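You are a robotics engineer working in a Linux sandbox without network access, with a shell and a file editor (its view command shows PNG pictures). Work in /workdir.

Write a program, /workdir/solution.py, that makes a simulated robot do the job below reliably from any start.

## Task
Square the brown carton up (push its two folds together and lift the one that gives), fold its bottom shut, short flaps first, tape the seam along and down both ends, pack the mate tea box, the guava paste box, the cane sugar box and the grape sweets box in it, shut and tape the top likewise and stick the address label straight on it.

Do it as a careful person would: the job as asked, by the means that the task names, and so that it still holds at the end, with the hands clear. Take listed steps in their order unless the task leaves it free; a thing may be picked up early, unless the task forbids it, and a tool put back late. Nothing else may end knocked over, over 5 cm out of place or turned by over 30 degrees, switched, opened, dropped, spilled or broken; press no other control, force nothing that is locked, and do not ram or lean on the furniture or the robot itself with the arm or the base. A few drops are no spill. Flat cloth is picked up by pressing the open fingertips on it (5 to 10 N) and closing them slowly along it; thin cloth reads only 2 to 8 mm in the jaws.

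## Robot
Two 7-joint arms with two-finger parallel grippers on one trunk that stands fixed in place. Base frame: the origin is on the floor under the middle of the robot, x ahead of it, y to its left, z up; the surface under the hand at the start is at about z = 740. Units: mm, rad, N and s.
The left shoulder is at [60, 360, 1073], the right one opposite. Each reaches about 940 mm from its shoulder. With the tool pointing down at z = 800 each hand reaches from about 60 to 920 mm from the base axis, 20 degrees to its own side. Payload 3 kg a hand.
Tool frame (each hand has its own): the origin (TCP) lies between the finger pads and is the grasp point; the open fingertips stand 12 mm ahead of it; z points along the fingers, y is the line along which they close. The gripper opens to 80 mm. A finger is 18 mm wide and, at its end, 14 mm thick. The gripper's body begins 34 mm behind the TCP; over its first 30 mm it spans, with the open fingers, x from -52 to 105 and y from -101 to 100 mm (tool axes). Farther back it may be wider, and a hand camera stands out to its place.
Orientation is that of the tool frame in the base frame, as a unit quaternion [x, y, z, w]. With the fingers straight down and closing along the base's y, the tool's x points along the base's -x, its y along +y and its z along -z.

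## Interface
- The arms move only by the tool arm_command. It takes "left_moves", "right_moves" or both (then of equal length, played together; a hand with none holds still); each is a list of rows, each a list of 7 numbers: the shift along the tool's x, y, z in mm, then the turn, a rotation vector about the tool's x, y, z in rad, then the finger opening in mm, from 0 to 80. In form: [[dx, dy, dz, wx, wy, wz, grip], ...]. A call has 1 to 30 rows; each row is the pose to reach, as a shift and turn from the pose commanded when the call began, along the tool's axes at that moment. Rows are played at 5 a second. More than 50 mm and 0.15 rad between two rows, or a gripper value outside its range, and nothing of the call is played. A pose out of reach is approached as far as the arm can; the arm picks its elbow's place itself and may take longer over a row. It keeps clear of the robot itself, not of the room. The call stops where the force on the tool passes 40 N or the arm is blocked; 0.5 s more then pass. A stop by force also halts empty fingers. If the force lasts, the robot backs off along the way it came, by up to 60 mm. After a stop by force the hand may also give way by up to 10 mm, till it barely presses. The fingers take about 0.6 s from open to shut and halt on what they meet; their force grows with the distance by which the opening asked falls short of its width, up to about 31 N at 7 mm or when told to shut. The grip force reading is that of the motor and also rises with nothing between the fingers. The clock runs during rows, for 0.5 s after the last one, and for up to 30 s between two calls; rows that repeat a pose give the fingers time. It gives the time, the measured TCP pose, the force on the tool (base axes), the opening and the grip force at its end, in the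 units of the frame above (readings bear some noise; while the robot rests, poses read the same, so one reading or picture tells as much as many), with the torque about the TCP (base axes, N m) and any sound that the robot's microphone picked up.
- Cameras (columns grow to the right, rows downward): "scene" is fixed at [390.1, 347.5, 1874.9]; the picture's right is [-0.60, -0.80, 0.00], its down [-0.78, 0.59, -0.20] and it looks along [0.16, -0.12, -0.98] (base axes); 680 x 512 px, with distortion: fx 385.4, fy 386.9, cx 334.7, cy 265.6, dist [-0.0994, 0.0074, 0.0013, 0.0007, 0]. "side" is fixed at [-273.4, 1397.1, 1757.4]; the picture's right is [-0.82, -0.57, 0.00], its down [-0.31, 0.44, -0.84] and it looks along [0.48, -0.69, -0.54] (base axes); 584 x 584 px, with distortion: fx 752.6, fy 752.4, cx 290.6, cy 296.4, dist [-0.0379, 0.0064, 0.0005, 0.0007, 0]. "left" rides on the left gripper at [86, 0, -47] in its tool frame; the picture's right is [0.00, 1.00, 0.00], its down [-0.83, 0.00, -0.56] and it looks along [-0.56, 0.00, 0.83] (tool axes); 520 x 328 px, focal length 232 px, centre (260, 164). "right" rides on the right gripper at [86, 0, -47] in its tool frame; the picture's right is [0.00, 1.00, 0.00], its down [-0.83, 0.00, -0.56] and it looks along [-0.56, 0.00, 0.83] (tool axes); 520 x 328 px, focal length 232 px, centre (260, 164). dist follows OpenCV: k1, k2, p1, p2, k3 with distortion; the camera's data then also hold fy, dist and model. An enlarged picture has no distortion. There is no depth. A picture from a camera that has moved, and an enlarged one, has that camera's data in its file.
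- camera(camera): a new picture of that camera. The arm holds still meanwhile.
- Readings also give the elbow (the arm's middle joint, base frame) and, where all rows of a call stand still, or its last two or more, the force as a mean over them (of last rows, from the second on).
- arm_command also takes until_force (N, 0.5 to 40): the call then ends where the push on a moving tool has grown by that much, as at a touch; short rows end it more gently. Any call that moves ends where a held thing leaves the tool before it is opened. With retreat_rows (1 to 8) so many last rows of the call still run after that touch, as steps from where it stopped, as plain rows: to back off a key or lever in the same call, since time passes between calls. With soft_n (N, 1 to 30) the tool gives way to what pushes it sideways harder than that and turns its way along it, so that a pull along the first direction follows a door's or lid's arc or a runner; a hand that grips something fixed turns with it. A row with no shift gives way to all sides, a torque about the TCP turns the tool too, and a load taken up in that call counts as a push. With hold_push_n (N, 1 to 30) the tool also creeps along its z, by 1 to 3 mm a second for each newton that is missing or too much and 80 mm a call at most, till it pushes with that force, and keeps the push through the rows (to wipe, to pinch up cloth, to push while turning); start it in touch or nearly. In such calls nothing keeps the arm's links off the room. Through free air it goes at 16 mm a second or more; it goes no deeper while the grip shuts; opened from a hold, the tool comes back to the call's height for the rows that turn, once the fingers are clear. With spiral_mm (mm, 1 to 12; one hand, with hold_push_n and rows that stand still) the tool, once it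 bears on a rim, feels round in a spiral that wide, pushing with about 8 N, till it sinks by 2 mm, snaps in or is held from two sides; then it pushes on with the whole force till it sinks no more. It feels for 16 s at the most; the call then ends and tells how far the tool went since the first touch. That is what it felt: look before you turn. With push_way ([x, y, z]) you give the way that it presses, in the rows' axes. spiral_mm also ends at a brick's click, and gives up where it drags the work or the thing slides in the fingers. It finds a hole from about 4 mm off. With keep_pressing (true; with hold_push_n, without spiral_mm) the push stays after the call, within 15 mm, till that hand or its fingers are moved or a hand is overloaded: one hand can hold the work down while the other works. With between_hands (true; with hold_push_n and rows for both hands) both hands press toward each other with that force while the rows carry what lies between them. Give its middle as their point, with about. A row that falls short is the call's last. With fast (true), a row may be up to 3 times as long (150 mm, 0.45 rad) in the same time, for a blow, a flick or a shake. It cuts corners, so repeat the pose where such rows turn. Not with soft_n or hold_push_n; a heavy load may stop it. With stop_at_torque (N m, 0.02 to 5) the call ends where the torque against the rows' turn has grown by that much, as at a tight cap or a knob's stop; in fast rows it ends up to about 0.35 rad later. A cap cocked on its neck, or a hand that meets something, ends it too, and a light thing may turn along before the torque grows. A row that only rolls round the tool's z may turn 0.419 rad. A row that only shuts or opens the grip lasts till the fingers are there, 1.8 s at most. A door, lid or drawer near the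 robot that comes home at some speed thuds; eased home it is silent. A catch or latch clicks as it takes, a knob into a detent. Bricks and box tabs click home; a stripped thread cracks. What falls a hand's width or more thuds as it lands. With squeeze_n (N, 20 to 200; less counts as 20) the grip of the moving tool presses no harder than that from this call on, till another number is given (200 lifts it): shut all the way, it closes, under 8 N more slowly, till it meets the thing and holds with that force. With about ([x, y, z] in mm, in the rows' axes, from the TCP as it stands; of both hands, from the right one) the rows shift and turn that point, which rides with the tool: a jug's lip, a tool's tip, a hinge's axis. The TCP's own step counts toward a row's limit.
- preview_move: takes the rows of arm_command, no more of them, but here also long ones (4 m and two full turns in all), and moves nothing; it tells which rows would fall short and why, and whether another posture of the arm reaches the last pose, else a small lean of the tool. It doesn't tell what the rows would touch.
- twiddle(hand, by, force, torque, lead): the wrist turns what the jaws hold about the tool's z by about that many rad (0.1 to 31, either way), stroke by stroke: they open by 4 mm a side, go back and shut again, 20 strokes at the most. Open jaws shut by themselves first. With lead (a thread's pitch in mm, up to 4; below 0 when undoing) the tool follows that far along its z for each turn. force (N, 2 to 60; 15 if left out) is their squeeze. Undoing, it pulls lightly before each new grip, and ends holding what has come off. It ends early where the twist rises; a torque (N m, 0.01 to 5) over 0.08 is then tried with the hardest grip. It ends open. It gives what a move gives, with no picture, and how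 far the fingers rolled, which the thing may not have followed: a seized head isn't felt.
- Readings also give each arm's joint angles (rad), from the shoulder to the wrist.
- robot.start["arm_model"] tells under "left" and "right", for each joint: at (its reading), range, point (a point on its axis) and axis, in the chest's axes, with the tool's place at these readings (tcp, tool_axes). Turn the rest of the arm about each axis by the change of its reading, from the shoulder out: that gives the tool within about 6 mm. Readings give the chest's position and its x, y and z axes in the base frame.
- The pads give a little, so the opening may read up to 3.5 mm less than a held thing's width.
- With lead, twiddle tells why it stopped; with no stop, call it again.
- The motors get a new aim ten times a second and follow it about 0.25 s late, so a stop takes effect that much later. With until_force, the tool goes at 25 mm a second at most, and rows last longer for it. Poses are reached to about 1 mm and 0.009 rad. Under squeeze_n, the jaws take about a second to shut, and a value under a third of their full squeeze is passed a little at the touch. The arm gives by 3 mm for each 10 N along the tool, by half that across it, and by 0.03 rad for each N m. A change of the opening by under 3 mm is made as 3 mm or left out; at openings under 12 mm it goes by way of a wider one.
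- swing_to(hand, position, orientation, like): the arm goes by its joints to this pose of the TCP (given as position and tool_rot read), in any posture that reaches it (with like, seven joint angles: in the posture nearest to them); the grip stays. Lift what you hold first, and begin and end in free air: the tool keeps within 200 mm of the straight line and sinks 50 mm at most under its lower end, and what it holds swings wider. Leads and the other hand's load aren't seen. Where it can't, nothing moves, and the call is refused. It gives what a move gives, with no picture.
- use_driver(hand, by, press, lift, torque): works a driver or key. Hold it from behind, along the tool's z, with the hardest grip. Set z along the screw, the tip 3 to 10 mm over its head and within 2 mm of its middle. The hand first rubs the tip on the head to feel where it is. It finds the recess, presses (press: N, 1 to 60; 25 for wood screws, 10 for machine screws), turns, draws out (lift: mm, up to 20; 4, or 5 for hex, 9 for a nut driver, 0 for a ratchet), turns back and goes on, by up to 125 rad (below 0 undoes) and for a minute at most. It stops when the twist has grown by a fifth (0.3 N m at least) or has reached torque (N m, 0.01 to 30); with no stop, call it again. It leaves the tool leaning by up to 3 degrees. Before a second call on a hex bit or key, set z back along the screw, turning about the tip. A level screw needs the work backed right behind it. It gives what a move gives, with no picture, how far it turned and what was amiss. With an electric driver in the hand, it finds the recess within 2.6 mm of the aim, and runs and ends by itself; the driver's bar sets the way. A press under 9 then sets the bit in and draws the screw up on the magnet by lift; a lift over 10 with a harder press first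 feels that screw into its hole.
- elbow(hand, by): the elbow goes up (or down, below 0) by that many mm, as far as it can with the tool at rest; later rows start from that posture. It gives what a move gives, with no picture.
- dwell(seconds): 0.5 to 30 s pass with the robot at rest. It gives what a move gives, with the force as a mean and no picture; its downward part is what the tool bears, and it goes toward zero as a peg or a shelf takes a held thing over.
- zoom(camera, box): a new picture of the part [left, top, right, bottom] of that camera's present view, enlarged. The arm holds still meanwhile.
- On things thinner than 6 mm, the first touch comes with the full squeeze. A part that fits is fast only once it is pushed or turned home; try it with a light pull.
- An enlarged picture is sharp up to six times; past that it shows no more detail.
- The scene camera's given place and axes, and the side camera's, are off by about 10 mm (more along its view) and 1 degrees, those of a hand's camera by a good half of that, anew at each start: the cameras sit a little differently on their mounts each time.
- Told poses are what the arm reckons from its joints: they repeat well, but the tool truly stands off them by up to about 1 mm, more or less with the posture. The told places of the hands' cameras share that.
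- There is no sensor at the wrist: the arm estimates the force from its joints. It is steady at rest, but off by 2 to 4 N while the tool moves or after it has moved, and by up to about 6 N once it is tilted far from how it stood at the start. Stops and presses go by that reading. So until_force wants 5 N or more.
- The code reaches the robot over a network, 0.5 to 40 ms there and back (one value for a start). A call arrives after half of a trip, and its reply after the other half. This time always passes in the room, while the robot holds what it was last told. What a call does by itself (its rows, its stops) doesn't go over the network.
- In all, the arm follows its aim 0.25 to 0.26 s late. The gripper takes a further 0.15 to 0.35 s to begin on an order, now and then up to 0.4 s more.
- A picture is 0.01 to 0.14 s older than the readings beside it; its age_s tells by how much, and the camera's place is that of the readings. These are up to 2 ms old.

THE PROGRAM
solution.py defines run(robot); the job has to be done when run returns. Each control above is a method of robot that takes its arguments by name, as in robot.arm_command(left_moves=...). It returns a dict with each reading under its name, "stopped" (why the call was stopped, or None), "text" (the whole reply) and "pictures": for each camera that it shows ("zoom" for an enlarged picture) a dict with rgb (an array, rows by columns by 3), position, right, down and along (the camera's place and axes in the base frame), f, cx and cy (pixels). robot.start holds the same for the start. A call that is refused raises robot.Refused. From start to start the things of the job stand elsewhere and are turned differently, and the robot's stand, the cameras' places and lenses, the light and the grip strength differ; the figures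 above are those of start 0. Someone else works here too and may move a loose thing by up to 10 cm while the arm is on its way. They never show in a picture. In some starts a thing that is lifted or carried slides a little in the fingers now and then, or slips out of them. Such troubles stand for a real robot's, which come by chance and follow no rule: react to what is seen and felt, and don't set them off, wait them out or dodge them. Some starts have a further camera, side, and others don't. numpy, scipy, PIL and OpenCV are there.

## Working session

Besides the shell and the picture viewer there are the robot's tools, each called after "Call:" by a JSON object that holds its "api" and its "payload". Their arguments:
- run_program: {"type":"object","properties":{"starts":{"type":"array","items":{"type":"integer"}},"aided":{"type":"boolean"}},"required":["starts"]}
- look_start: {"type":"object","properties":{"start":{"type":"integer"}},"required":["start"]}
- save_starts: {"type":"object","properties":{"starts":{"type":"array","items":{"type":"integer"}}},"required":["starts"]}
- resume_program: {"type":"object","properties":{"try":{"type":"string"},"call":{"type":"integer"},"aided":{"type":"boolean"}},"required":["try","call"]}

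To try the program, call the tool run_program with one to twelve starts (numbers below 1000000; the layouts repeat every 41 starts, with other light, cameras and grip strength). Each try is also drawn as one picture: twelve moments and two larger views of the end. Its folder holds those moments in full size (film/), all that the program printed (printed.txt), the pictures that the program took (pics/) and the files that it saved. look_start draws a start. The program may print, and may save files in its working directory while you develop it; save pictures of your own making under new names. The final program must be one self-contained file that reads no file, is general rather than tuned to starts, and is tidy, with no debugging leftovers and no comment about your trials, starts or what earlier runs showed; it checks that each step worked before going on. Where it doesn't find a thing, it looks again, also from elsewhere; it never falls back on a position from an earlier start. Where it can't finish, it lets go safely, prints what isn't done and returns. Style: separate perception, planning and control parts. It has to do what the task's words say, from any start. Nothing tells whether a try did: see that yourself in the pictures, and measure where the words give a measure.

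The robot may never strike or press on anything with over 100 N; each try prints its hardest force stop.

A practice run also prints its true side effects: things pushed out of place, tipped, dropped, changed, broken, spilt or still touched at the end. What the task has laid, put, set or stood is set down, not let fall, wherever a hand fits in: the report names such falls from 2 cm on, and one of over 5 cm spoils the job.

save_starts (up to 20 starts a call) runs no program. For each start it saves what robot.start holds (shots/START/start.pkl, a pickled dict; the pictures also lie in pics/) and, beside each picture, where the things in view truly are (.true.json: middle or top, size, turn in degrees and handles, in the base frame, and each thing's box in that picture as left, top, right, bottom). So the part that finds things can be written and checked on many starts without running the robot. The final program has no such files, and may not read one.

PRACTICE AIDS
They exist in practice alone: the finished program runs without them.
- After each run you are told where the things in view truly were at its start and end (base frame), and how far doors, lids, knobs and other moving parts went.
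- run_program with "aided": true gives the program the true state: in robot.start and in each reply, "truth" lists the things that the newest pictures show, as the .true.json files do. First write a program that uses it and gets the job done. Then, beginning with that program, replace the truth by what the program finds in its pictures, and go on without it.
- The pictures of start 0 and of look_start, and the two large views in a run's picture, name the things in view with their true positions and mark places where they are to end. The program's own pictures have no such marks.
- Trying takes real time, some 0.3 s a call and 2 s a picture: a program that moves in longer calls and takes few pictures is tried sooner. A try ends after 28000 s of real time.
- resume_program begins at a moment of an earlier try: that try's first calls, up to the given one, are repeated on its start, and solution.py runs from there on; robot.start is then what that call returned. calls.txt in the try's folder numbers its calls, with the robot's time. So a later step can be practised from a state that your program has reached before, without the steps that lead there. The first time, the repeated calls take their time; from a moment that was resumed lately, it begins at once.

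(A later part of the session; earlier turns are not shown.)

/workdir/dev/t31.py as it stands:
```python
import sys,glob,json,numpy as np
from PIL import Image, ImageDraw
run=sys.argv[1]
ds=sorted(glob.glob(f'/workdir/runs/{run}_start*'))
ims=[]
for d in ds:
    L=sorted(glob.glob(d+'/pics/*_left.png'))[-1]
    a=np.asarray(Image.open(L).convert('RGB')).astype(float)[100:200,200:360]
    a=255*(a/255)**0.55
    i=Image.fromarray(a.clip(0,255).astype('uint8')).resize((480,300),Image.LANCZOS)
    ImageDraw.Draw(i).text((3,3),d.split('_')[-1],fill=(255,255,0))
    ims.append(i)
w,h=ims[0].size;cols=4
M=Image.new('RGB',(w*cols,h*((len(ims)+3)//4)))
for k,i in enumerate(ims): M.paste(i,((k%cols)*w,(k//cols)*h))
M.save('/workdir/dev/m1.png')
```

View /workdir/dev/m2.png

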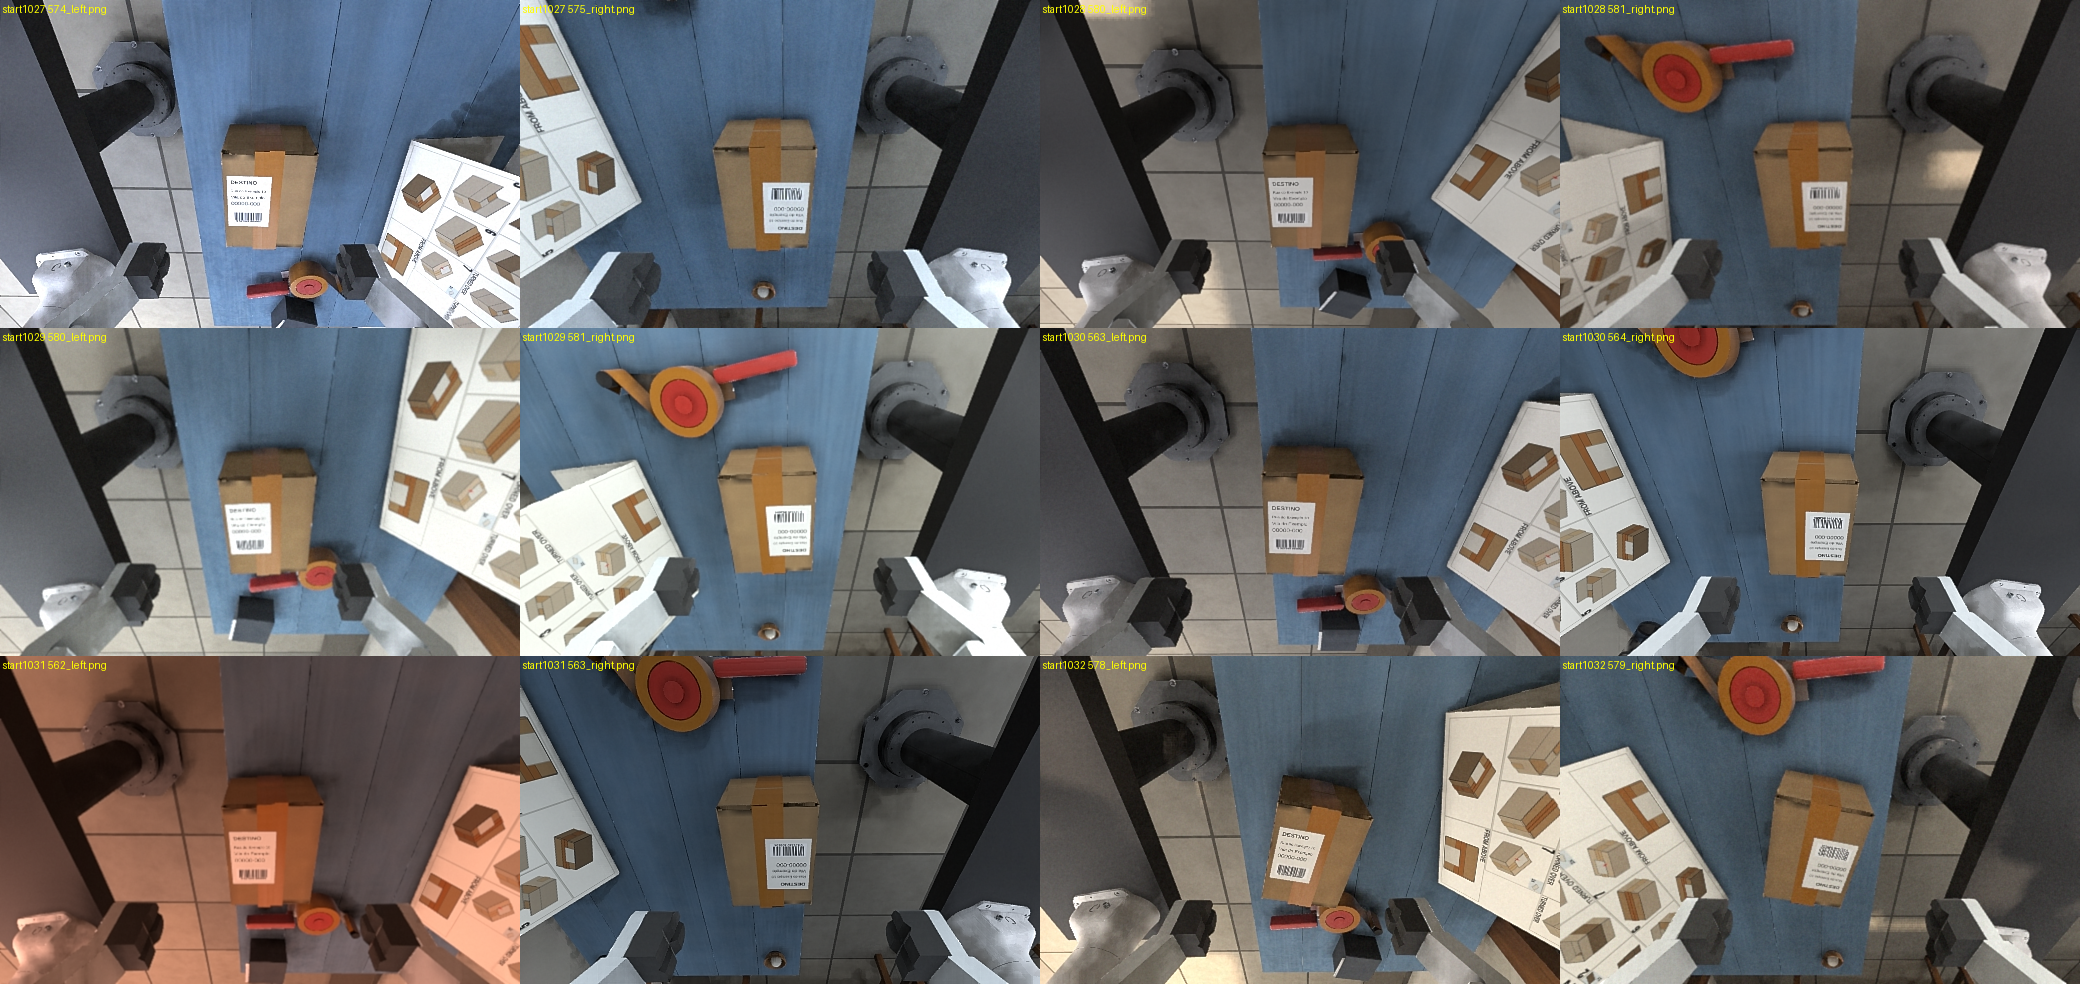

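```bash
cd /workdir && R=098_start1024 K=14 L=14 C=408 M=3 dev/mk.sh ov.py e5.py; cat dev/e5.py; cat src/50_control.py
```

```text
resume 098_start1024 call 408
built 2595
AIMERR=1
# ======================================================================== control

class Arms:
    """Moves the two arms and keeps track of what they were told and what they report."""

    ROWS_PER_SECOND = 5
    ROWS_PER_CALL = 30

    def __init__(self, robot):
        self.robot = robot
        self.readings = robot.start
        self.sounds = []
        self.aim = {hand: self.pose(hand) for hand in HANDS}
        self.opening = {hand: float(np.clip(self.width(hand), 0, 80)) for hand in HANDS}

    def call(self, control, **arguments):
        reply = getattr(self.robot, control)(**arguments)
        if 'left_position' in reply:
            self.readings = reply
        self.sounds += [line for line in reply['text'].splitlines() if line.startswith('heard')]
        return reply

    def pose(self, hand):
        rotation = Rotation.from_quat(self.readings[hand + '_tool_rot']).as_matrix()
        return frame(rotation, self.readings[hand + '_position'])

    def force(self, hand):
        return np.array(self.readings[hand + '_contact_force'])

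    def width(self, hand):
        return self.readings[hand + '_grip_width']

    def strength(self, hand):
        return self.readings[hand + '_grip_force']

    def holds(self, hand, width):
        """Whether the fingers press on something about that wide."""
        return self.strength(hand) > 2.5 and self.opening[hand] < width and abs(self.width(hand) - width) < 8

    def joints(self, hand):
        return np.array(self.readings[hand + '_joint angles'])

    def picture(self, hand):
        """A picture from a hand's camera, with the pose of that hand."""
        return self.call('camera', camera=hand)['pictures'][hand], self.pose(hand)

    def wait(self, seconds):
        self.call('dwell', seconds=seconds)

    def move(self, paths, speed=150.0, spin=35.0, opening=None, settle=0, knocks=0, **options):
        """Play poses through together; `paths` maps hands to a pose or to equally long lists.

        Returns whether a touch that was asked for has ended the move. After so many `knocks` the move
        goes on at half its speed; any other stop is a setback, and so is a hand that falls short.
        """
        self.opening.update(opening or {})
        rows = self._rows(paths, speed, spin, settle)
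        count = len(next(iter(rows.values())))
        for part in np.array_split(np.arange(count), -(-count // self.ROWS_PER_CALL)):
            moves = {hand + '_moves': self._moves(hand, [poses[i] for i in part]) for hand, poses in rows.items()}
            reply = self.call('arm_command', **moves, **options)
            stopped = reply['stopped'] or ''
            short = [hand for hand, poses in rows.items() if self._fell_short(hand, poses[part[-1]], reply)]
            for hand, poses in rows.items():
                self.aim[hand] = self.pose(hand) if stopped or hand in short else poses[part[-1]]
            if stopped and 'until_force' in options and 'left the tool' not in stopped:
                return True
            if knocks and 'passed its limit' in stopped:
                row = re.search(r'row (\d+)', stopped)
                rest = {hand: poses[part[int(row[1]) - 1 if row else -1]:] for hand, poses in rows.items()}
                return self.move(rest, speed / 2, spin / 2, knocks=knocks - 1, **options)
            if stopped or short:
                raise Setback(stopped) if stopped else Shortfall(f'the {short[0]} hand fell short of its aim')
        return False

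    def work(self, paths, speed=40.0, **options):
        """Move in touch with the carton, where an edge that slips past a finger may give a knock."""
        return self.move(paths, speed, knocks=2, **options)

    def grip(self, openings, settle=3, **options):
        """Move the fingers alone; whether they hold anything is for the caller to check."""
        with suppress(Setback):
            self.work({hand: self.aim[hand] for hand in openings}, opening=openings, settle=settle, **options)

    def grip_gently(self, hand, width):
        """Shut the fingers on a soft thing, only as far as it takes to carry it."""
        self.grip({hand: width + 3}, settle=0, squeeze_n=20)
        self.grip({hand: width - 3})
        if self.strength(hand) < 5.5:
            self.grip({hand: width - 6})

    def raise_elbow(self, hand):
        self.call('elbow', hand=hand, by=150)

    def resume_aim(self, *hands):
        """A stop shifts the commanded pose by an untold amount; in free air the measured pose gives it back."""
        for hand in hands:
            distance, angle = apart(self.aim[hand], self.pose(hand))
            if distance > 1.8 or angle > 0.8:
                self.aim[hand] = self.pose(hand)

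    def can_follow(self, paths):
        """Whether the arms, from their present postures, reach all poses of their paths."""
        for hand, path in paths.items():
            text = self.call('preview_move', **{hand + '_moves': self._moves(hand, path)})['text']
            if 'fall short' in text and 'other arm' not in text:
                return False
        return True

    def swing(self, hand, pose, posture):
        """Go to a pose by the joints, through free air; False if there is no way."""
        try:
            reply = self.call('swing_to', hand=hand, position=pose[:3, 3].tolist(), like=posture.tolist(),
                              orientation=Rotation.from_matrix(pose[:3, :3]).as_quat().tolist())
        except self.robot.Refused:
            return False
        self.aim[hand] = self.pose(hand) if reply['stopped'] else pose
        if reply['stopped']:
            raise Setback(reply['stopped'])
        return True

    def _rows(self, paths, speed, spin, settle):
        paths = {hand: [path] if isinstance(path, np.ndarray) else list(path) for hand, path in paths.items()}
        per_row = vec(min(speed, 240), min(spin, 41)) / self.ROWS_PER_SECOND
        rows = {hand: [] for hand in paths}
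        last = dict(self.aim)
        for goals in zip(*paths.values()):
            goals = dict(zip(paths, goals))
            count = max(1, int(np.ceil(max(np.max(apart(last[hand], goals[hand]) / per_row) for hand in goals))))
            for hand, goal in goals.items():
                rows[hand] += [blend(last[hand], goal, share) for share in np.linspace(0, 1, count + 1)[1:]]
            last = goals
        return {hand: poses + poses[-1:] * settle for hand, poses in rows.items()}

    def _moves(self, hand, poses):
        """The rows for some poses; their rotation vectors grow on past a half turn instead of flipping."""
        rows, turned = [], np.zeros(3)
        for pose in poses:
            step = inverse(self.aim[hand]) @ pose
            short = rotation_vector(step[:3, :3])
            long = short * (1 - 2 * np.pi / max(np.linalg.norm(short), 1e-9))
            turned = min(short, long, key=lambda way: np.linalg.norm(way - turned)) if short.any() else short
            rows.append([*step[:3, 3].tolist(), *turned.tolist(), float(self.opening[hand])])
        return rows

    def _fell_short(self, hand, goal, reply):
        distance, angle = apart(self.pose(hand), goal)
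        if 'out of reach' in reply['text']:
            return distance > 5 or angle > 2
        return distance > 18 + 0.3 * np.linalg.norm(self.force(hand)) or angle > 8
```

```bash
cd /workdir && python3 dev/t31.py 097 && cp dev/m1.png dev/m3.png && python3 dev/t32.py 097 && ls -la dev/m?.png
```

```text
-rw-r--r-- 1 agent agent  930022 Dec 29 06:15 dev/m0.png
-rw-r--r-- 1 agent agent 1372752 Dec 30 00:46 dev/m1.png
-rw-r--r-- 1 agent agent 1689566 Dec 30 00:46 dev/m2.png
-rw-r--r-- 1 agent agent 1198839 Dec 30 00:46 dev/m3.png
```

Call:
{"api": "resume_program", "payload": {"try": "097_start1024", "call": 408, "aided": true}}

```text
start 1024: the program ran to its end; ended at 902 s after 161 calls; force stops 0; side effects: none; picture: runs/099_start1024/film.png
truly, at the start (base frame, mm): brown carton middle [725.0, 105.0, 742.0], turned -90.0 degrees; mate tea box middle [672.0, 318.0, 759.0], turned 41.0 degrees; brown carton inside top [670.0, 105.0, 818.0], turned -90.0 degrees; guava paste box middle [687.0, 416.0, 757.0], turned 1.0 degrees; cane sugar box middle [794.0, 282.0, 755.0], turned 112.0 degrees; grape sweets box middle [824.0, 442.0, 756.0], turned -100.0 degrees; address label middle [644.0, -431.0, 815.0], turned -100.0 degrees; brown carton back bottom flap middle [626.0, -45.0, 751.0], turned to 0.0 degrees (shut 90.0, open 0.0); brown carton back wall middle [725.0, -45.0, 751.0], turned to 178.0 degrees (shut 90.0, open 0.0); red tape gun middle [783.0, -218.0, 769.0], turned 5.0 degrees; table football ball middle [709.0, 539.0, 763.0], turned -172.0 degrees; small wooden dish middle [711.0, 544.0, 754.0], turned -86.0 degrees; label feeder middle [669.0, -435.0, 777.0], turned -100.0 degrees; brown carton left bottom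 flap middle [630.0, 140.0, 748.0], turned to 0.0 degrees (shut 90.0, open 0.0); brown carton back top flap middle [824.0, -45.0, 751.0], turned to 0.0 degrees (shut 90.0, open 0.0); brown carton front bottom flap middle [626.0, 105.0, 742.0], turned to 0.0 degrees (shut 90.0, open 0.0)
truly, at the end (base frame, mm): brown carton middle [714.0, 18.0, 802.0], turned -90.0 degrees; mate tea box middle [633.0, -57.0, 766.0], turned 179.0 degrees; brown carton inside top [637.0, 18.0, 748.0], turned -90.0 degrees; guava paste box middle [627.0, 25.0, 762.0], turned -180.0 degrees; cane sugar box middle [625.0, 13.0, 794.0], turned 1.0 degrees; grape sweets box middle [629.0, 12.0, 825.0], turned 1.0 degrees; address label middle [644.0, -431.0, 815.0], turned -100.0 degrees; label feeder middle [669.0, -435.0, 777.0], turned -100.0 degrees
truly, parts that move: brown carton back bottom flap turns from 90 (shut) to 0 (open) degrees: 0 at the start, -2.5 to 90.4 on the way, 90 at the end; brown carton back wall turns from 90 (shut) to 0 (open) degrees: 178 at the start, 45 to 178 on the way, 91.8 at the end; brown carton left bottom flap turns from 90 (shut) to 0 (open) degrees: 0 at the start, 0 to 151.2 on the way, 89.7 at the end; brown carton back top flap turns from 90 (shut) to 0 (open) degrees: 0 at the start, -92.2 to 90.5 on the way, 90.5 at the end; brown carton front bottom flap turns from 90 (shut) to 0 (open) degrees: 0 at the start, 0 to 90.5 on the way, 90 at the end; brown carton left wall turns from 90 (shut) to 0 (open) degrees: 2 at the start, 2 to 135 on the way, 88.2 at the end; brown carton left top flap turns from 90 (shut) to 0 (open) degrees: 0 at the start, 0 to 154.4 on the way, 93.5 at the end; brown carton front top flap turns from 90 (shut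) to 0 (open) degrees: 0 at the start, -91.9 to 90.6 on the way, 90.4 at the end
taping the top: the tape does not run along the seam and down both ends
Done.
```

```bash
cd /workdir && ls runs/099_start1024 | head -30 && cut -c1-260 runs/099_start1024/log.txt | head -120
```

```text
calls.txt
film
film.png
fits.pkl
log.txt
pics
printed.txt
solution.py
states.pkl
v413_carton.jpg
v421_carton.jpg
v424_red.jpg
v428_red.jpg
v436_seat.jpg
v439_seat.jpg
v464_seat.jpg
v473_seat.jpg
v486_carton.jpg
v493_carton.jpg
v501_carton.jpg
v504_red.jpg
v508_red.jpg
v516_seat.jpg
v519_seat.jpg
v544_seat.jpg
v553_seat.jpg
v566_carton.jpg
   MOVED mate tea box [629.0, -51.0, 766.0] [633.0, -55.0, 766.0] 180.0
   MOVED guava paste box [625.0, 38.0, 762.0] [626.0, 28.0, 762.0] -180.0
   MOVED cane sugar box [622.0, 28.0, 794.0] [624.0, 17.0, 794.0] 1.0
   MOVED grape sweets box [626.0, 26.0, 825.0] [628.0, 16.0, 825.0] 1.0
#411 628s look_from/travel L[ 614  220 1130] F[-1.3  0.1 -1.7] w80 q[-0.4  0.1  0.6  1.9 -0.1  1.3 -1.3] R[ 614 -160 1130] F[-0.4  0.3  1.8] w80 q[ 0.5  0.1 -0.1  1.8 -0.1  1.3 -1.2] | C[713  21 802] y-90 t90 w88 bb=90 bt=43 fb=90 ft=47 lb=90 lt=94 rb=90 rt=90
      off [-0.3 -0.1 -0.1] [ 0.1 -0.2  0.1]
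#412 cam left
#413 cam right
   carton [635.8  20.4  -0.1] skew 0.2 [47.7 44.  90.1 90.3] sup 0.78 moved [ 1.4 -9.9 -0.4] err[-0.4 -0.5  0.3] -0.1 | C[713  21 802] y-90 t90 w88 bb=90 bt=43 fb=90 ft=47 lb=90 lt=94 rb=90 rt=90
== 14 taping the top (after call 413)
   is_taped -> False
#415 629s hold_carton/travel L[ 636   85 1130] F[-1.8  1.8 -3. ] w72 q[-0.3  0.2  0.7  1.8  0.3  1.1 -1.3] | C[713  21 802] y-90 t90 w88 bb=90 bt=43 fb=90 ft=47 lb=90 lt=94 rb=90 rt=90 
#416 631s hold_carton/travel L[636  84 935] F[-1.6  2.3 -2.2] w72 q[-0.3  0.5  0.7  2.   0.2  0.6 -1.4] | C[713  21 802] y-90 t90 w88 bb=90 bt=43 fb=90 ft=47 lb=90 lt=94 rb=90 rt=90 
#417 633s tape/hold_carton L[638  85 883] F[-0.7 -0.4 10.2] w71 | C[713  21 802] y-90 t90 w88 bb=90 bt=85 fb=90 ft=84 lb=90 lt=94 rb=90 rt=90 
#418 635s tape/hold_carton L[638  85 879] F[-1.9 -0.4 16.3] w71 | C[713  21 802] y-90 t90 w88 bb=90 bt=90 fb=90 ft=90 lb=90 lt=94 rb=90 rt=90 
#420 636s look_from/travel R[ 615 -169 1130] F[-0.7 -0.2  0.1] w80 q[ 0.5  0.1 -0.1  1.8 -0.1  1.3 -1.2] | C[713  21 802] y-90 t90 w88 bb=90 bt=90 fb=90 ft=90 lb=90 lt=94 rb=90 rt=90 
      off [-0.7  0.4  0.3] [ 0.1 -0.2  0.1]
#421 cam right
   carton [635.5  18.4   0.4] skew 0.2 [88.3 90.9 90.1 90. ] sup 0.90 moved [-0.4 -2.   0.5] err[-0.7 -1.9  0.3] 0.4 | C[713  21 802] y-90 t90 w88 bb=90 bt=90 fb=90 ft=90 lb=90 lt=94 rb=90 rt=90
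#423 637s look_from/travel R[ 700 -317 1130] F[-1.1 -1.2  1.8] w80 q[ 0.3  0.3 -0.2  1.6 -0.   1.3 -1.5] | C[713  21 802] y-90 t90 w88 bb=90 bt=90 fb=90 ft=90 lb=90 lt=94 rb=90 rt=90 
      off [-0.2 -0.5 -0.2] [ 0.1 -0.2  0.1]
#424 cam right
   locate red [ 692.2 -240.4    4.8] score 0.84 sup 0.96 red tape gun err[-0.8  0.6] -0.2
#426 641s take_gun/travel R[ 751 -235 1130] F[-0.7 -0.8 -0.2] w50 q[ 0.4  0.5 -0.4  1.2  0.2  1.4  0. ] | C[713  21 802] y-90 t90 w88 bb=90 bt=90 fb=90 ft=90 lb=90 lt=94 rb=90 rt=90 
      off [-0.1  0.2  0.1] [ 0.2 -0.3  0.2]
#427 643s take_gun/travel R[ 752 -235  816] F[-1.8 -1.1  1.4] w50 q[ 0.4  0.8 -0.3  1.5  0.3  0.8 -0.1] | C[713  21 802] y-90 t90 w88 bb=90 bt=90 fb=90 ft=90 lb=90 lt=94 rb=90 rt=90 
      off [0.7 0.9 0.2] [ 0.2 -0.2  0.2]
#428 cam right
   locate red [ 691.9 -240.4    4.4] score 0.00 sup 0.82 red tape gun err[-1.1  0.6] -0.6
#429 646s tape/take_gun R[ 751 -234  771] F[-1.1 -0.4  2.7] w50 | C[713  21 802] y-90 t90 w88 bb=90 bt=90 fb=90 ft=90 lb=90 lt=94 rb=90 rt=90 
      off [0.4 1.3 0.2] [ 0.2 -0.2  0.2]
#430 647s take_gun/grip R[ 752 -234  772] F[-0.3 -0.3  5.8] w22 | C[713  21 802] y-90 t90 w88 bb=90 bt=90 fb=90 ft=90 lb=90 lt=94 rb=90 rt=90  GUN droop 0 dx 0 dz 1 f21
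      off [0.7 1.2 0.7] [ 0.1 -0.3  0.2]
   angle pitch 42 of [42.3 38.2 34.1 30. ]
#432 652s tape/take_gun R[ 645 -244  890] F[ 1.1 -1.5 -3. ] w22 | C[713  21 802] y-90 t90 w88 bb=90 bt=90 fb=90 ft=90 lb=90 lt=94 rb=90 rt=90  GUN droop -0 dx 2 dz 3 f22
      off [ 0.5  0.6 -0.1] [0.  0.2 0.1]
#433 preview right hand would fall short: row 15, 16, 17, 18, 19 (row 15: the arm would meet the other arm; short by 187.0 mm and 0.471 rad; no clear posture reaches the last pose from here)
#434 657s lay_tape/bring R[ 689 -414 1053] F[ 0.3  1.4 -6. ] w22 q[ 0.9  0.6 -0.7  1.9 -1.2  1.4  0.3] | C[713  21 802] y-90 t90 w88 bb=90 bt=90 fb=90 ft=90 lb=90 lt=94 rb=90 rt=90  GUN droop 0 dx 2 dz 3 f21
#435 662s lay_tape/bring R[ 635 -256  976] F[-1.   4.  -3.6] w22 q[ 1.2  0.3 -0.9  2.5 -2.8  1.1  0.7] | C[713  21 802] y-90 t90 w88 bb=90 bt=90 fb=90 ft=90 lb=90 lt=94 rb=90 rt=90  GUN droop 0 dx 3 dz 3 f21
      off [-0.4  0.5 -0.5] [ 0.4 -0.4  0. ]
#436 cam right
   seat [0. 0. 0.] 3.9
   angle right end 51 of [50.9 46.1 41.4 36.7 32. ]
#438 664s catches/roll R[ 636 -272  904] F[-0.5  3.9 -5.1] w22 q[ 1.1  0.6 -0.7  2.5 -2.7  1.2  1.1] | C[713  21 802] y-90 t90 w88 bb=90 bt=90 fb=90 ft=90 lb=90 lt=94 rb=90 rt=90  GUN droop -0 dx 1 dz 3 f21
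      off [ 0.3  0.6 -0.8] [-0.1 -0.1 -0.2]
#439 cam right
   seat [0. 0. 0.] 3.8
#440 666s catches/roll R[ 636 -257  904] F[ 0.6 -3.5 -3.6] w24 q[ 1.1  0.6 -0.7  2.4 -2.6  1.2  1.1] | C[713  21 802] y-90 t90 w88 bb=90 bt=90 fb=90 ft=90 lb=90 lt=94 rb=90 rt=90  GUN droop 0 dx 3 dz 3 f21 heard: rip, snap, rip
      off [ 0.2 -2.7 -1.1] [-0.7  0.  -0.2]
#441 668s catches/roll R[ 635 -254  940] F[-1.6  0.1 -3.4] w24 q[ 1.1  0.4 -0.8  2.5 -2.7  1.2  1. ] | C[713  21 802] y-90 t90 w88 bb=90 bt=90 fb=90 ft=90 lb=90 lt=94 rb=90 rt=90  GUN droop 0 dx 4 dz 2 f20 heard: snap, rip
      off [ 0.  -2.4 -0.9] [-0.6  0.  -0.2]
#442 670s catches/roll R[ 636 -265  943] F[ 0.   3.  -4.2] w23 q[ 1.1  0.4 -0.8  2.5 -2.7  1.2  1. ] | C[713  21 802] y-90 t90 w88 bb=90 bt=90 fb=90 ft=90 lb=90 lt=94 rb=90 rt=90  GUN droop -1 dx 4 dz 2 f21
      off [ 0.4  0.4 -0.7] [ 0.3 -0.1  0.2]
#443 674s lay_tape/roll R[ 635 -210 1020] F[-0.7  1.7 -3.1] w22 q[ 1.3  0.2 -0.9  2.5 -2.7  1.1  0.4] | C[713  21 802] y-90 t90 w88 bb=90 bt=90 fb=90 ft=90 lb=90 lt=94 rb=90 rt=90  GUN droop 0 dx 5 dz 3 f21
#444 677s lay_tape/roll R[ 634 -135 1054] F[ 1.2  3.6 -4.8] w22 q[ 1.4  0.2 -0.9  2.4 -2.5  1.  -0.1] | C[713  21 802] y-90 t90 w88 bb=90 bt=90 fb=90 ft=90 lb=90 lt=94 rb=90 rt=90  GUN droop 0 dx 5 dz 3 f21 heard: rip
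      off [-0.6  0.2  0.2] [ 0.4 -0.4 -0.1]
#445 679s lay_tape/roll R[ 636 -120 1056] F[-0.9  1.3 15. ] w22 q[ 1.4  0.2 -0.9  2.3 -2.5  1.  -0.2] | C[713  21 802] y-90 t90 w88 bb=90 bt=90 fb=90 ft=90 lb=90 lt=95 rb=90 rt=92  GUN droop -1 dx 5 dz 3 f22
      off [1.3 0.  7.1] [ 1.2 -0.7 -0.1]
#446 682s lay_tape/roll R[ 635  -74 1052] F[-1.7  2.4  6.4] w22 q[ 1.4  0.3 -0.8  2.3 -2.4  1.  -0.2] | C[713  21 802] y-90 t90 w88 bb=90 bt=90 fb=90 ft=91 lb=90 lt=96 rb=90 rt=93  GUN droop -1 dx 5 dz 3 f21
      off [ 0.6 -0.5  5. ] [ 0.9 -0.6 -0.3]
#447 683s lay_tape/release_carton L[636  85 941] F[-1.1  2.6 -3.4] w72 | C[713  21 802] y-90 t90 w88 bb=90 bt=90 fb=90 ft=91 lb=90 lt=96 rb=90 rt=93  GUN droop -0 dx 5 dz 3 f21
#448 685s travel/rise L[ 635   84 1138] F[-2.5  1.4 -1.2] w72 | C[713  21 802] y-90 t90 w88 bb=90 bt=90 fb=90 ft=91 lb=90 lt=96 rb=90 rt=93  GUN droop -0 dx 5 dz 3 f21
#450 688s park/travel L[ 440  570 1138] F[-1.2 -0.5 -1.8] w72 q[-0.8 -0.4  0.2  2.3  0.1  1.2 -2.2] | C[713  21 802] y-90 t90 w88 bb=90 bt=90 fb=90 ft=91 lb=90 lt=96 rb=90 rt=93  GUN droop -0 dx 4 dz 3 f21
#451 690s lay_tape/raise_elbow elbow R[ 635  -73 1051] F[-1.1  4.2  5.6] w23 q[ 1.1  0.2 -0.5  2.3 -2.4  1.  -0.2] | C[713  21 802] y-90 t90 w88 bb=90 bt=90 fb=90 ft=91 lb=90 lt=96 rb=90 rt=93  GUN droop -0 dx 5 dz 3 f21 right hand out of reach, approached as 
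#452 693s lay_tape/roll R[ 634    6 1058] F[-0.2  2.   7.9] w22 q[ 1.2  0.3 -0.5  2.1 -2.3  1.  -0.5] | C[713  21 802] y-90 t90 w88 bb=90 bt=90 fb=90 ft=91 lb=90 lt=96 rb=90 rt=93  GUN droop -0 dx 5 dz 3 f21 heard: snap
      off [0.9 0.3 6.2] [ 0.7 -0.7  0.1]
#453 695s lay_tape/roll R[ 634   71 1059] F[-0.4  1.9  7. ] w22 q[ 1.2  0.4 -0.4  2.  -2.2  1.  -0.7] | C[713  21 802] y-90 t90 w88 bb=90 bt=90 fb=90 ft=91 lb=90 lt=96 rb=90 rt=93  GUN droop 0 dx 4 dz 3 f21
      off [ 0.7 -0.   6.3] [ 0.1 -0.8 -0.2]
#454 698s lay_tape/roll R[ 633  152 1057] F[0.8 2.2 7.2] w22 q[ 1.2  0.6 -0.4  1.7 -2.   1.  -1. ] | C[713  21 802] y-90 t90 w88 bb=90 bt=90 fb=90 ft=91 lb=90 lt=96 rb=90 rt=93  GUN droop -0 dx 5 dz 3 f21
      off [ 0.6 -0.1  6. ] [-0.5 -0.7 -0.2]
#455 703s lay_tape/roll R[ 631  246 1011] F[-1.8  2.7 -1.3] w22 q[ 1.2  0.9 -0.4  1.4 -1.9  0.9 -1.7] | C[713  21 802] y-90 t90 w88 bb=90 bt=90 fb=90 ft=90 lb=90 lt=94 rb=90 rt=93  GUN droop -0 dx 4 dz 3 f21 heard: rip
#456 706s lay_tape/roll R[632 310 950] F[-0.5  3.7 -4.6] w22 q[ 1.2  1.2 -0.3  1.  -1.7  0.9 -2.2] | C[713  21 802] y-90 t90 w88 bb=90 bt=90 fb=90 ft=90 lb=90 lt=94 rb=90 rt=93  GUN droop -0 dx 4 dz 3 f22
      off [0.5 0.5 0.9] [ 0.4 -0.1  0.1]
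   angle left end -81 of [-80.7 -75. ]
#458 709s lay_tape/roll R[631 318 913] F[-2.2  3.2 -5.1] w22 q[ 1.1  1.3 -0.3  0.8 -1.7  1.  -2.3] | C[713  21 802] y-90 t90 w88 bb=90 bt=90 fb=90 ft=90 lb=90 lt=94 rb=90 rt=93  GUN droop 0 dx 4 dz 3 f21
      off [-0.2  0.7  1.1] [ 0.2 -0.3 -0.1]
#460 712s hold_carton/travel L[ 635   18 1137] F[-2.  2. -1.] w72 q[-0.1  0.5  0.9  1.4 -0.4  1.4 -0.8] | C[713  21 802] y-90 t90 w88 bb=90 bt=90 fb=90 ft=90 lb=90 lt=94 rb=90 rt=93  GUN droop 0 dx 4 dz 3 f21
#461 714s hold_carton/travel L[636  18 937] F[-2.1  0.  -0.5] w72 q[-0.1  0.7  0.8  1.7 -0.5  1.  -0.7] | C[713  21 802] y-90 t90 w88 bb=90 bt=90 fb=90 ft=90 lb=90 lt=94 rb=90 rt=93  GUN droop -0 dx 4 dz 3 f21
#462 716s lay_tape/hold_carton L[636  18 879] F[-1.7  1.3 -0.1] w72 | C[713  21 802] y-90 t90 w88 bb=90 bt=90 fb=90 ft=90 lb=90 lt=94 rb=90 rt=93  GUN droop -0 dx 4 dz 3 f21
#463 717s lay_tape/hold_carton L[636  18 877] F[-3.6  4.1 10. ] w72 | C[713  21 802] y-90 t90 w88 bb=90 bt=90 fb=90 ft=90 lb=90 lt=94 rb=90 rt=93  GUN droop 0 dx 4 dz 3 f20
#464 cam right
   seat [0. 0. 0.] 1.1
#465 719s lay_tape/roll R[630 305 914] F[-1.1  9.6 -3.5] w24 q[ 1.2  1.2 -0.3  1.  -1.7  0.9 -2.2] | C[713  20 802] y-90 t90 w88 bb=90 bt=90 fb=90 ft=90 lb=90 lt=94 rb=90 rt=93  GUN droop -0 dx 3 dz 3 f21 heard: rip
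      off [-1.2  2.7  1.6] [ 1.  -0.1  0.2]
#466 721s lay_tape/roll R[630 305 880] F[-0.8  7.  -3.6] w24 q[ 1.1  1.3 -0.3  0.9 -1.7  1.  -2.2] | C[713  20 802] y-90 t90 w88 bb=90 bt=90 fb=90 ft=90 lb=90 lt=94 rb=90 rt=93  GUN droop -0 dx 3 dz 3 f21 heard: rip, snap, rip
      off [-1.3  2.5  2.4] [ 0.9 -0.1  0.1]
#467 722s lay_tape/roll R[631 315 888] F[-1.5  4.3 -4.2] w24 q[ 1.1  1.3 -0.3  0.8 -1.7  1.  -2.2] | C[713  20 802] y-90 t90 w88 bb=90 bt=90 fb=90 ft=90 lb=90 lt=94 rb=90 rt=93  GUN droop 0 dx 4 dz 3 f21
      off [-0.5  0.4  0.9] [-0.1 -0.3 -0.1]
#468 724s lay_tape/release_carton L[635  18 941] F[ 0.   0.3 -2.7] w72 | C[713  20 802] y-90 t90 w88 bb=90 bt=90 fb=90 ft=90 lb=90 lt=94 rb=90 rt=92  GUN droop 0 dx 4 dz 3 f21
#469 726s travel/rise L[ 635   19 1138] F[-0.2 -0.1 -0.6] w72 | C[713  20 802] y-90 t90 w88 bb=90 bt=90 fb=90 ft=90 lb=90 lt=94 rb=90 rt=92  GUN droop 0 dx 4 dz 3 f22
#471 729s park/travel L[ 440  570 1138] F[-0.9  0.9 -1. ] w72 q[-0.8 -0.4  0.3  2.3  0.1  1.2 -2.2] | C[713  20 802] y-90 t90 w88 bb=90 bt=90 fb=90 ft=90 lb=90 lt=94 rb=90 rt=92  GUN droop 0 dx 4 dz 3 f21
#472 736s lay_tape/roll R[ 633   47 1112] F[-0.4  3.2 -5.2] w22 q[ 1.2  0.3 -0.5  2.  -2.2  0.9 -0.9] | C[713  20 802] y-90 t90 w88 bb=90 bt=90 fb=90 ft=90 lb=90 lt=94 rb=90 rt=92  GUN droop -0 dx 4 dz 3 f21 heard: snap
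      off [-0.4 -0.6  0.8] [ 0.2 -0.2 -0.3]
#473 cam right
   seat [0. 0. 0.] 5.1
#475 740s put_gun_back/bring R[ 720 -223 1070] F[-0.6  0.  -6.6] w22 q[ 0.8  0.6 -0.5  1.6 -1.   1.4 -0.5] | C[713  20 802] y-90 t90 w88 bb=90 bt=90 fb=90 ft=90 lb=90 lt=94 rb=90 rt=92  GUN droop -0 dx 4 dz 3 f21
#476 745s put_gun_back/bring R[ 645 -244  934] F[-0.6 -1.6 -3.9] w22 q[ 0.3  0.9 -0.3  1.   0.2  2.  -0. ] | C[713  20 802] y-90 t90 w88 bb=90 bt=90 fb=90 ft=90 lb=90 lt=94 rb=90 rt=92  GUN droop -0 dx 4 dz 2 f21
      off [ 0.3  0.3 -0.1] [ 0.1  0.1 -0.3]
#477 749s tape/put_gun_back R[ 729 -237  807] F[-0.7 -1.1 -3.2] w22 | C[713  20 802] y-90 t90 w88 bb=90 bt=90 fb=90 ft=90 lb=90 lt=94 rb=90 rt=92  GUN droop -5 dx 4 dz 4 f21
      off [ 0.4  0.5 -1.2] [ 0.   0.4 -0.1]
#478 752s tape/put_gun_back R[ 753 -234  774] F[-3.  -1.4  7.7] w22 | C[713  20 802] y-90 t90 w88 bb=90 bt=90 fb=90 ft=90 lb=90 lt=94 rb=90 rt=92  GUN droop -5 dx 4 dz 3 f21
      off [2.  1.4 4.3] [-0.  -0.3  0.1]
#479 754s put_gun_back/grip R[ 753 -234  774] F[-0.7 -1.   1.4] w50 | C[713  20 802] y-90 t90 w88 bb=90 bt=90 fb=90 ft=90 lb=90 lt=94 rb=90 rt=92 
      off [2.1 1.4 4.3] [ 0.  -0.4  0.1]
#480 756s tape/put_gun_back R[ 756 -234  820] F[-0.6 -0.9  0.9] w50 | C[713  20 802] y-90 t90 w88 bb=90 bt=90 fb=90 ft=90 lb=90 lt=94 rb=90 rt=92 
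      off [0.1 0.8 0.2] [-0.  -0.3  0.1]
#481 758s travel/rise L[ 440  570 1138] F[-1.6  1.4 -2.1] w72 R[ 755 -235 1130] F[ 0.3 -1.   2.1] w50 | C[713  20 802] y-90 t90 w88 bb=90 bt=90 fb=90 ft=90 lb=90 lt=94 rb=90 rt=92 
      off [-0.5  0.1  0.1] [ 0.  -0.4  0.1]
#484 761s look_from/travel L[ 616  208 1130] F[-2.5  3.2 -1.2] w80 q[-0.5  0.1  0.8  1.8 -0.1  1.3 -1.2] R[ 615 -172 1130] F[ 0.8 -1.   0.6] w80 q[ 0.5  0.1 -0.2  1.8 -0.   1.3 -1.2] | C[713  20 802] y-90 t90 w88 bb=90 bt=90 fb=90 ft=90 lb=90 lt=94 rb=90 rt=92
      off [-0.6 -0.1 -0.3] [ 0.2 -0.2  0.1]
#485 cam left
#486 cam right
   carton [636.3  19.3   0.2] skew 0.3 [88.5 91.6 90.2 90. ] sup 0.80 moved [ 0.8  0.9 -0.2] err[ 0.1 -0.2  0.3] 0.2 | C[713  20 802] y-90 t90 w88 bb=90 bt=90 fb=90 ft=90 lb=90 lt=94 rb=90 rt=92
   is_taped -> False
   SETBACK the tape does not run along the seam and down both ends
#487 762s _run_module_as_main/stand_back L[ 616  209 1170] F[-2.6  1.2 -2.5] w80 | C[713  20 802] y-90 t90 w88 bb=90 bt=90 fb=90 ft=90 lb=90 lt=94 rb=90 rt=92 
#488 764s _run_module_as_main/stand_back R[ 615 -172 1170] F[-1.3 -0.7  1.3] w80 | C[713  20 802] y-90 t90 w88 bb=90 bt=90 fb=90 ft=90 lb=90 lt=94 rb=90 rt=92 
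      off [-0.5 -0.1  0.1] [ 0.2 -0.2  0. ]
#491 765s look_from/travel L[ 616  209 1130] F[-1.5  0.1 -2.2] w80 q[-0.5  0.1  0.8  1.8 -0.1  1.3 -1.2] R[ 616 -171 1129] F[-0.8  0.7  0.4] w80 q[ 0.5  0.1 -0.2  1.8 -0.   1.3 -1.2] | C[713  20 802] y-90 t90 w88 bb=90 bt=90 fb=90 ft=90 lb=90 lt=94 rb=90 rt=92
      off [-0.1 -0.5 -0.7] [ 0.2 -0.2  0. ]
```

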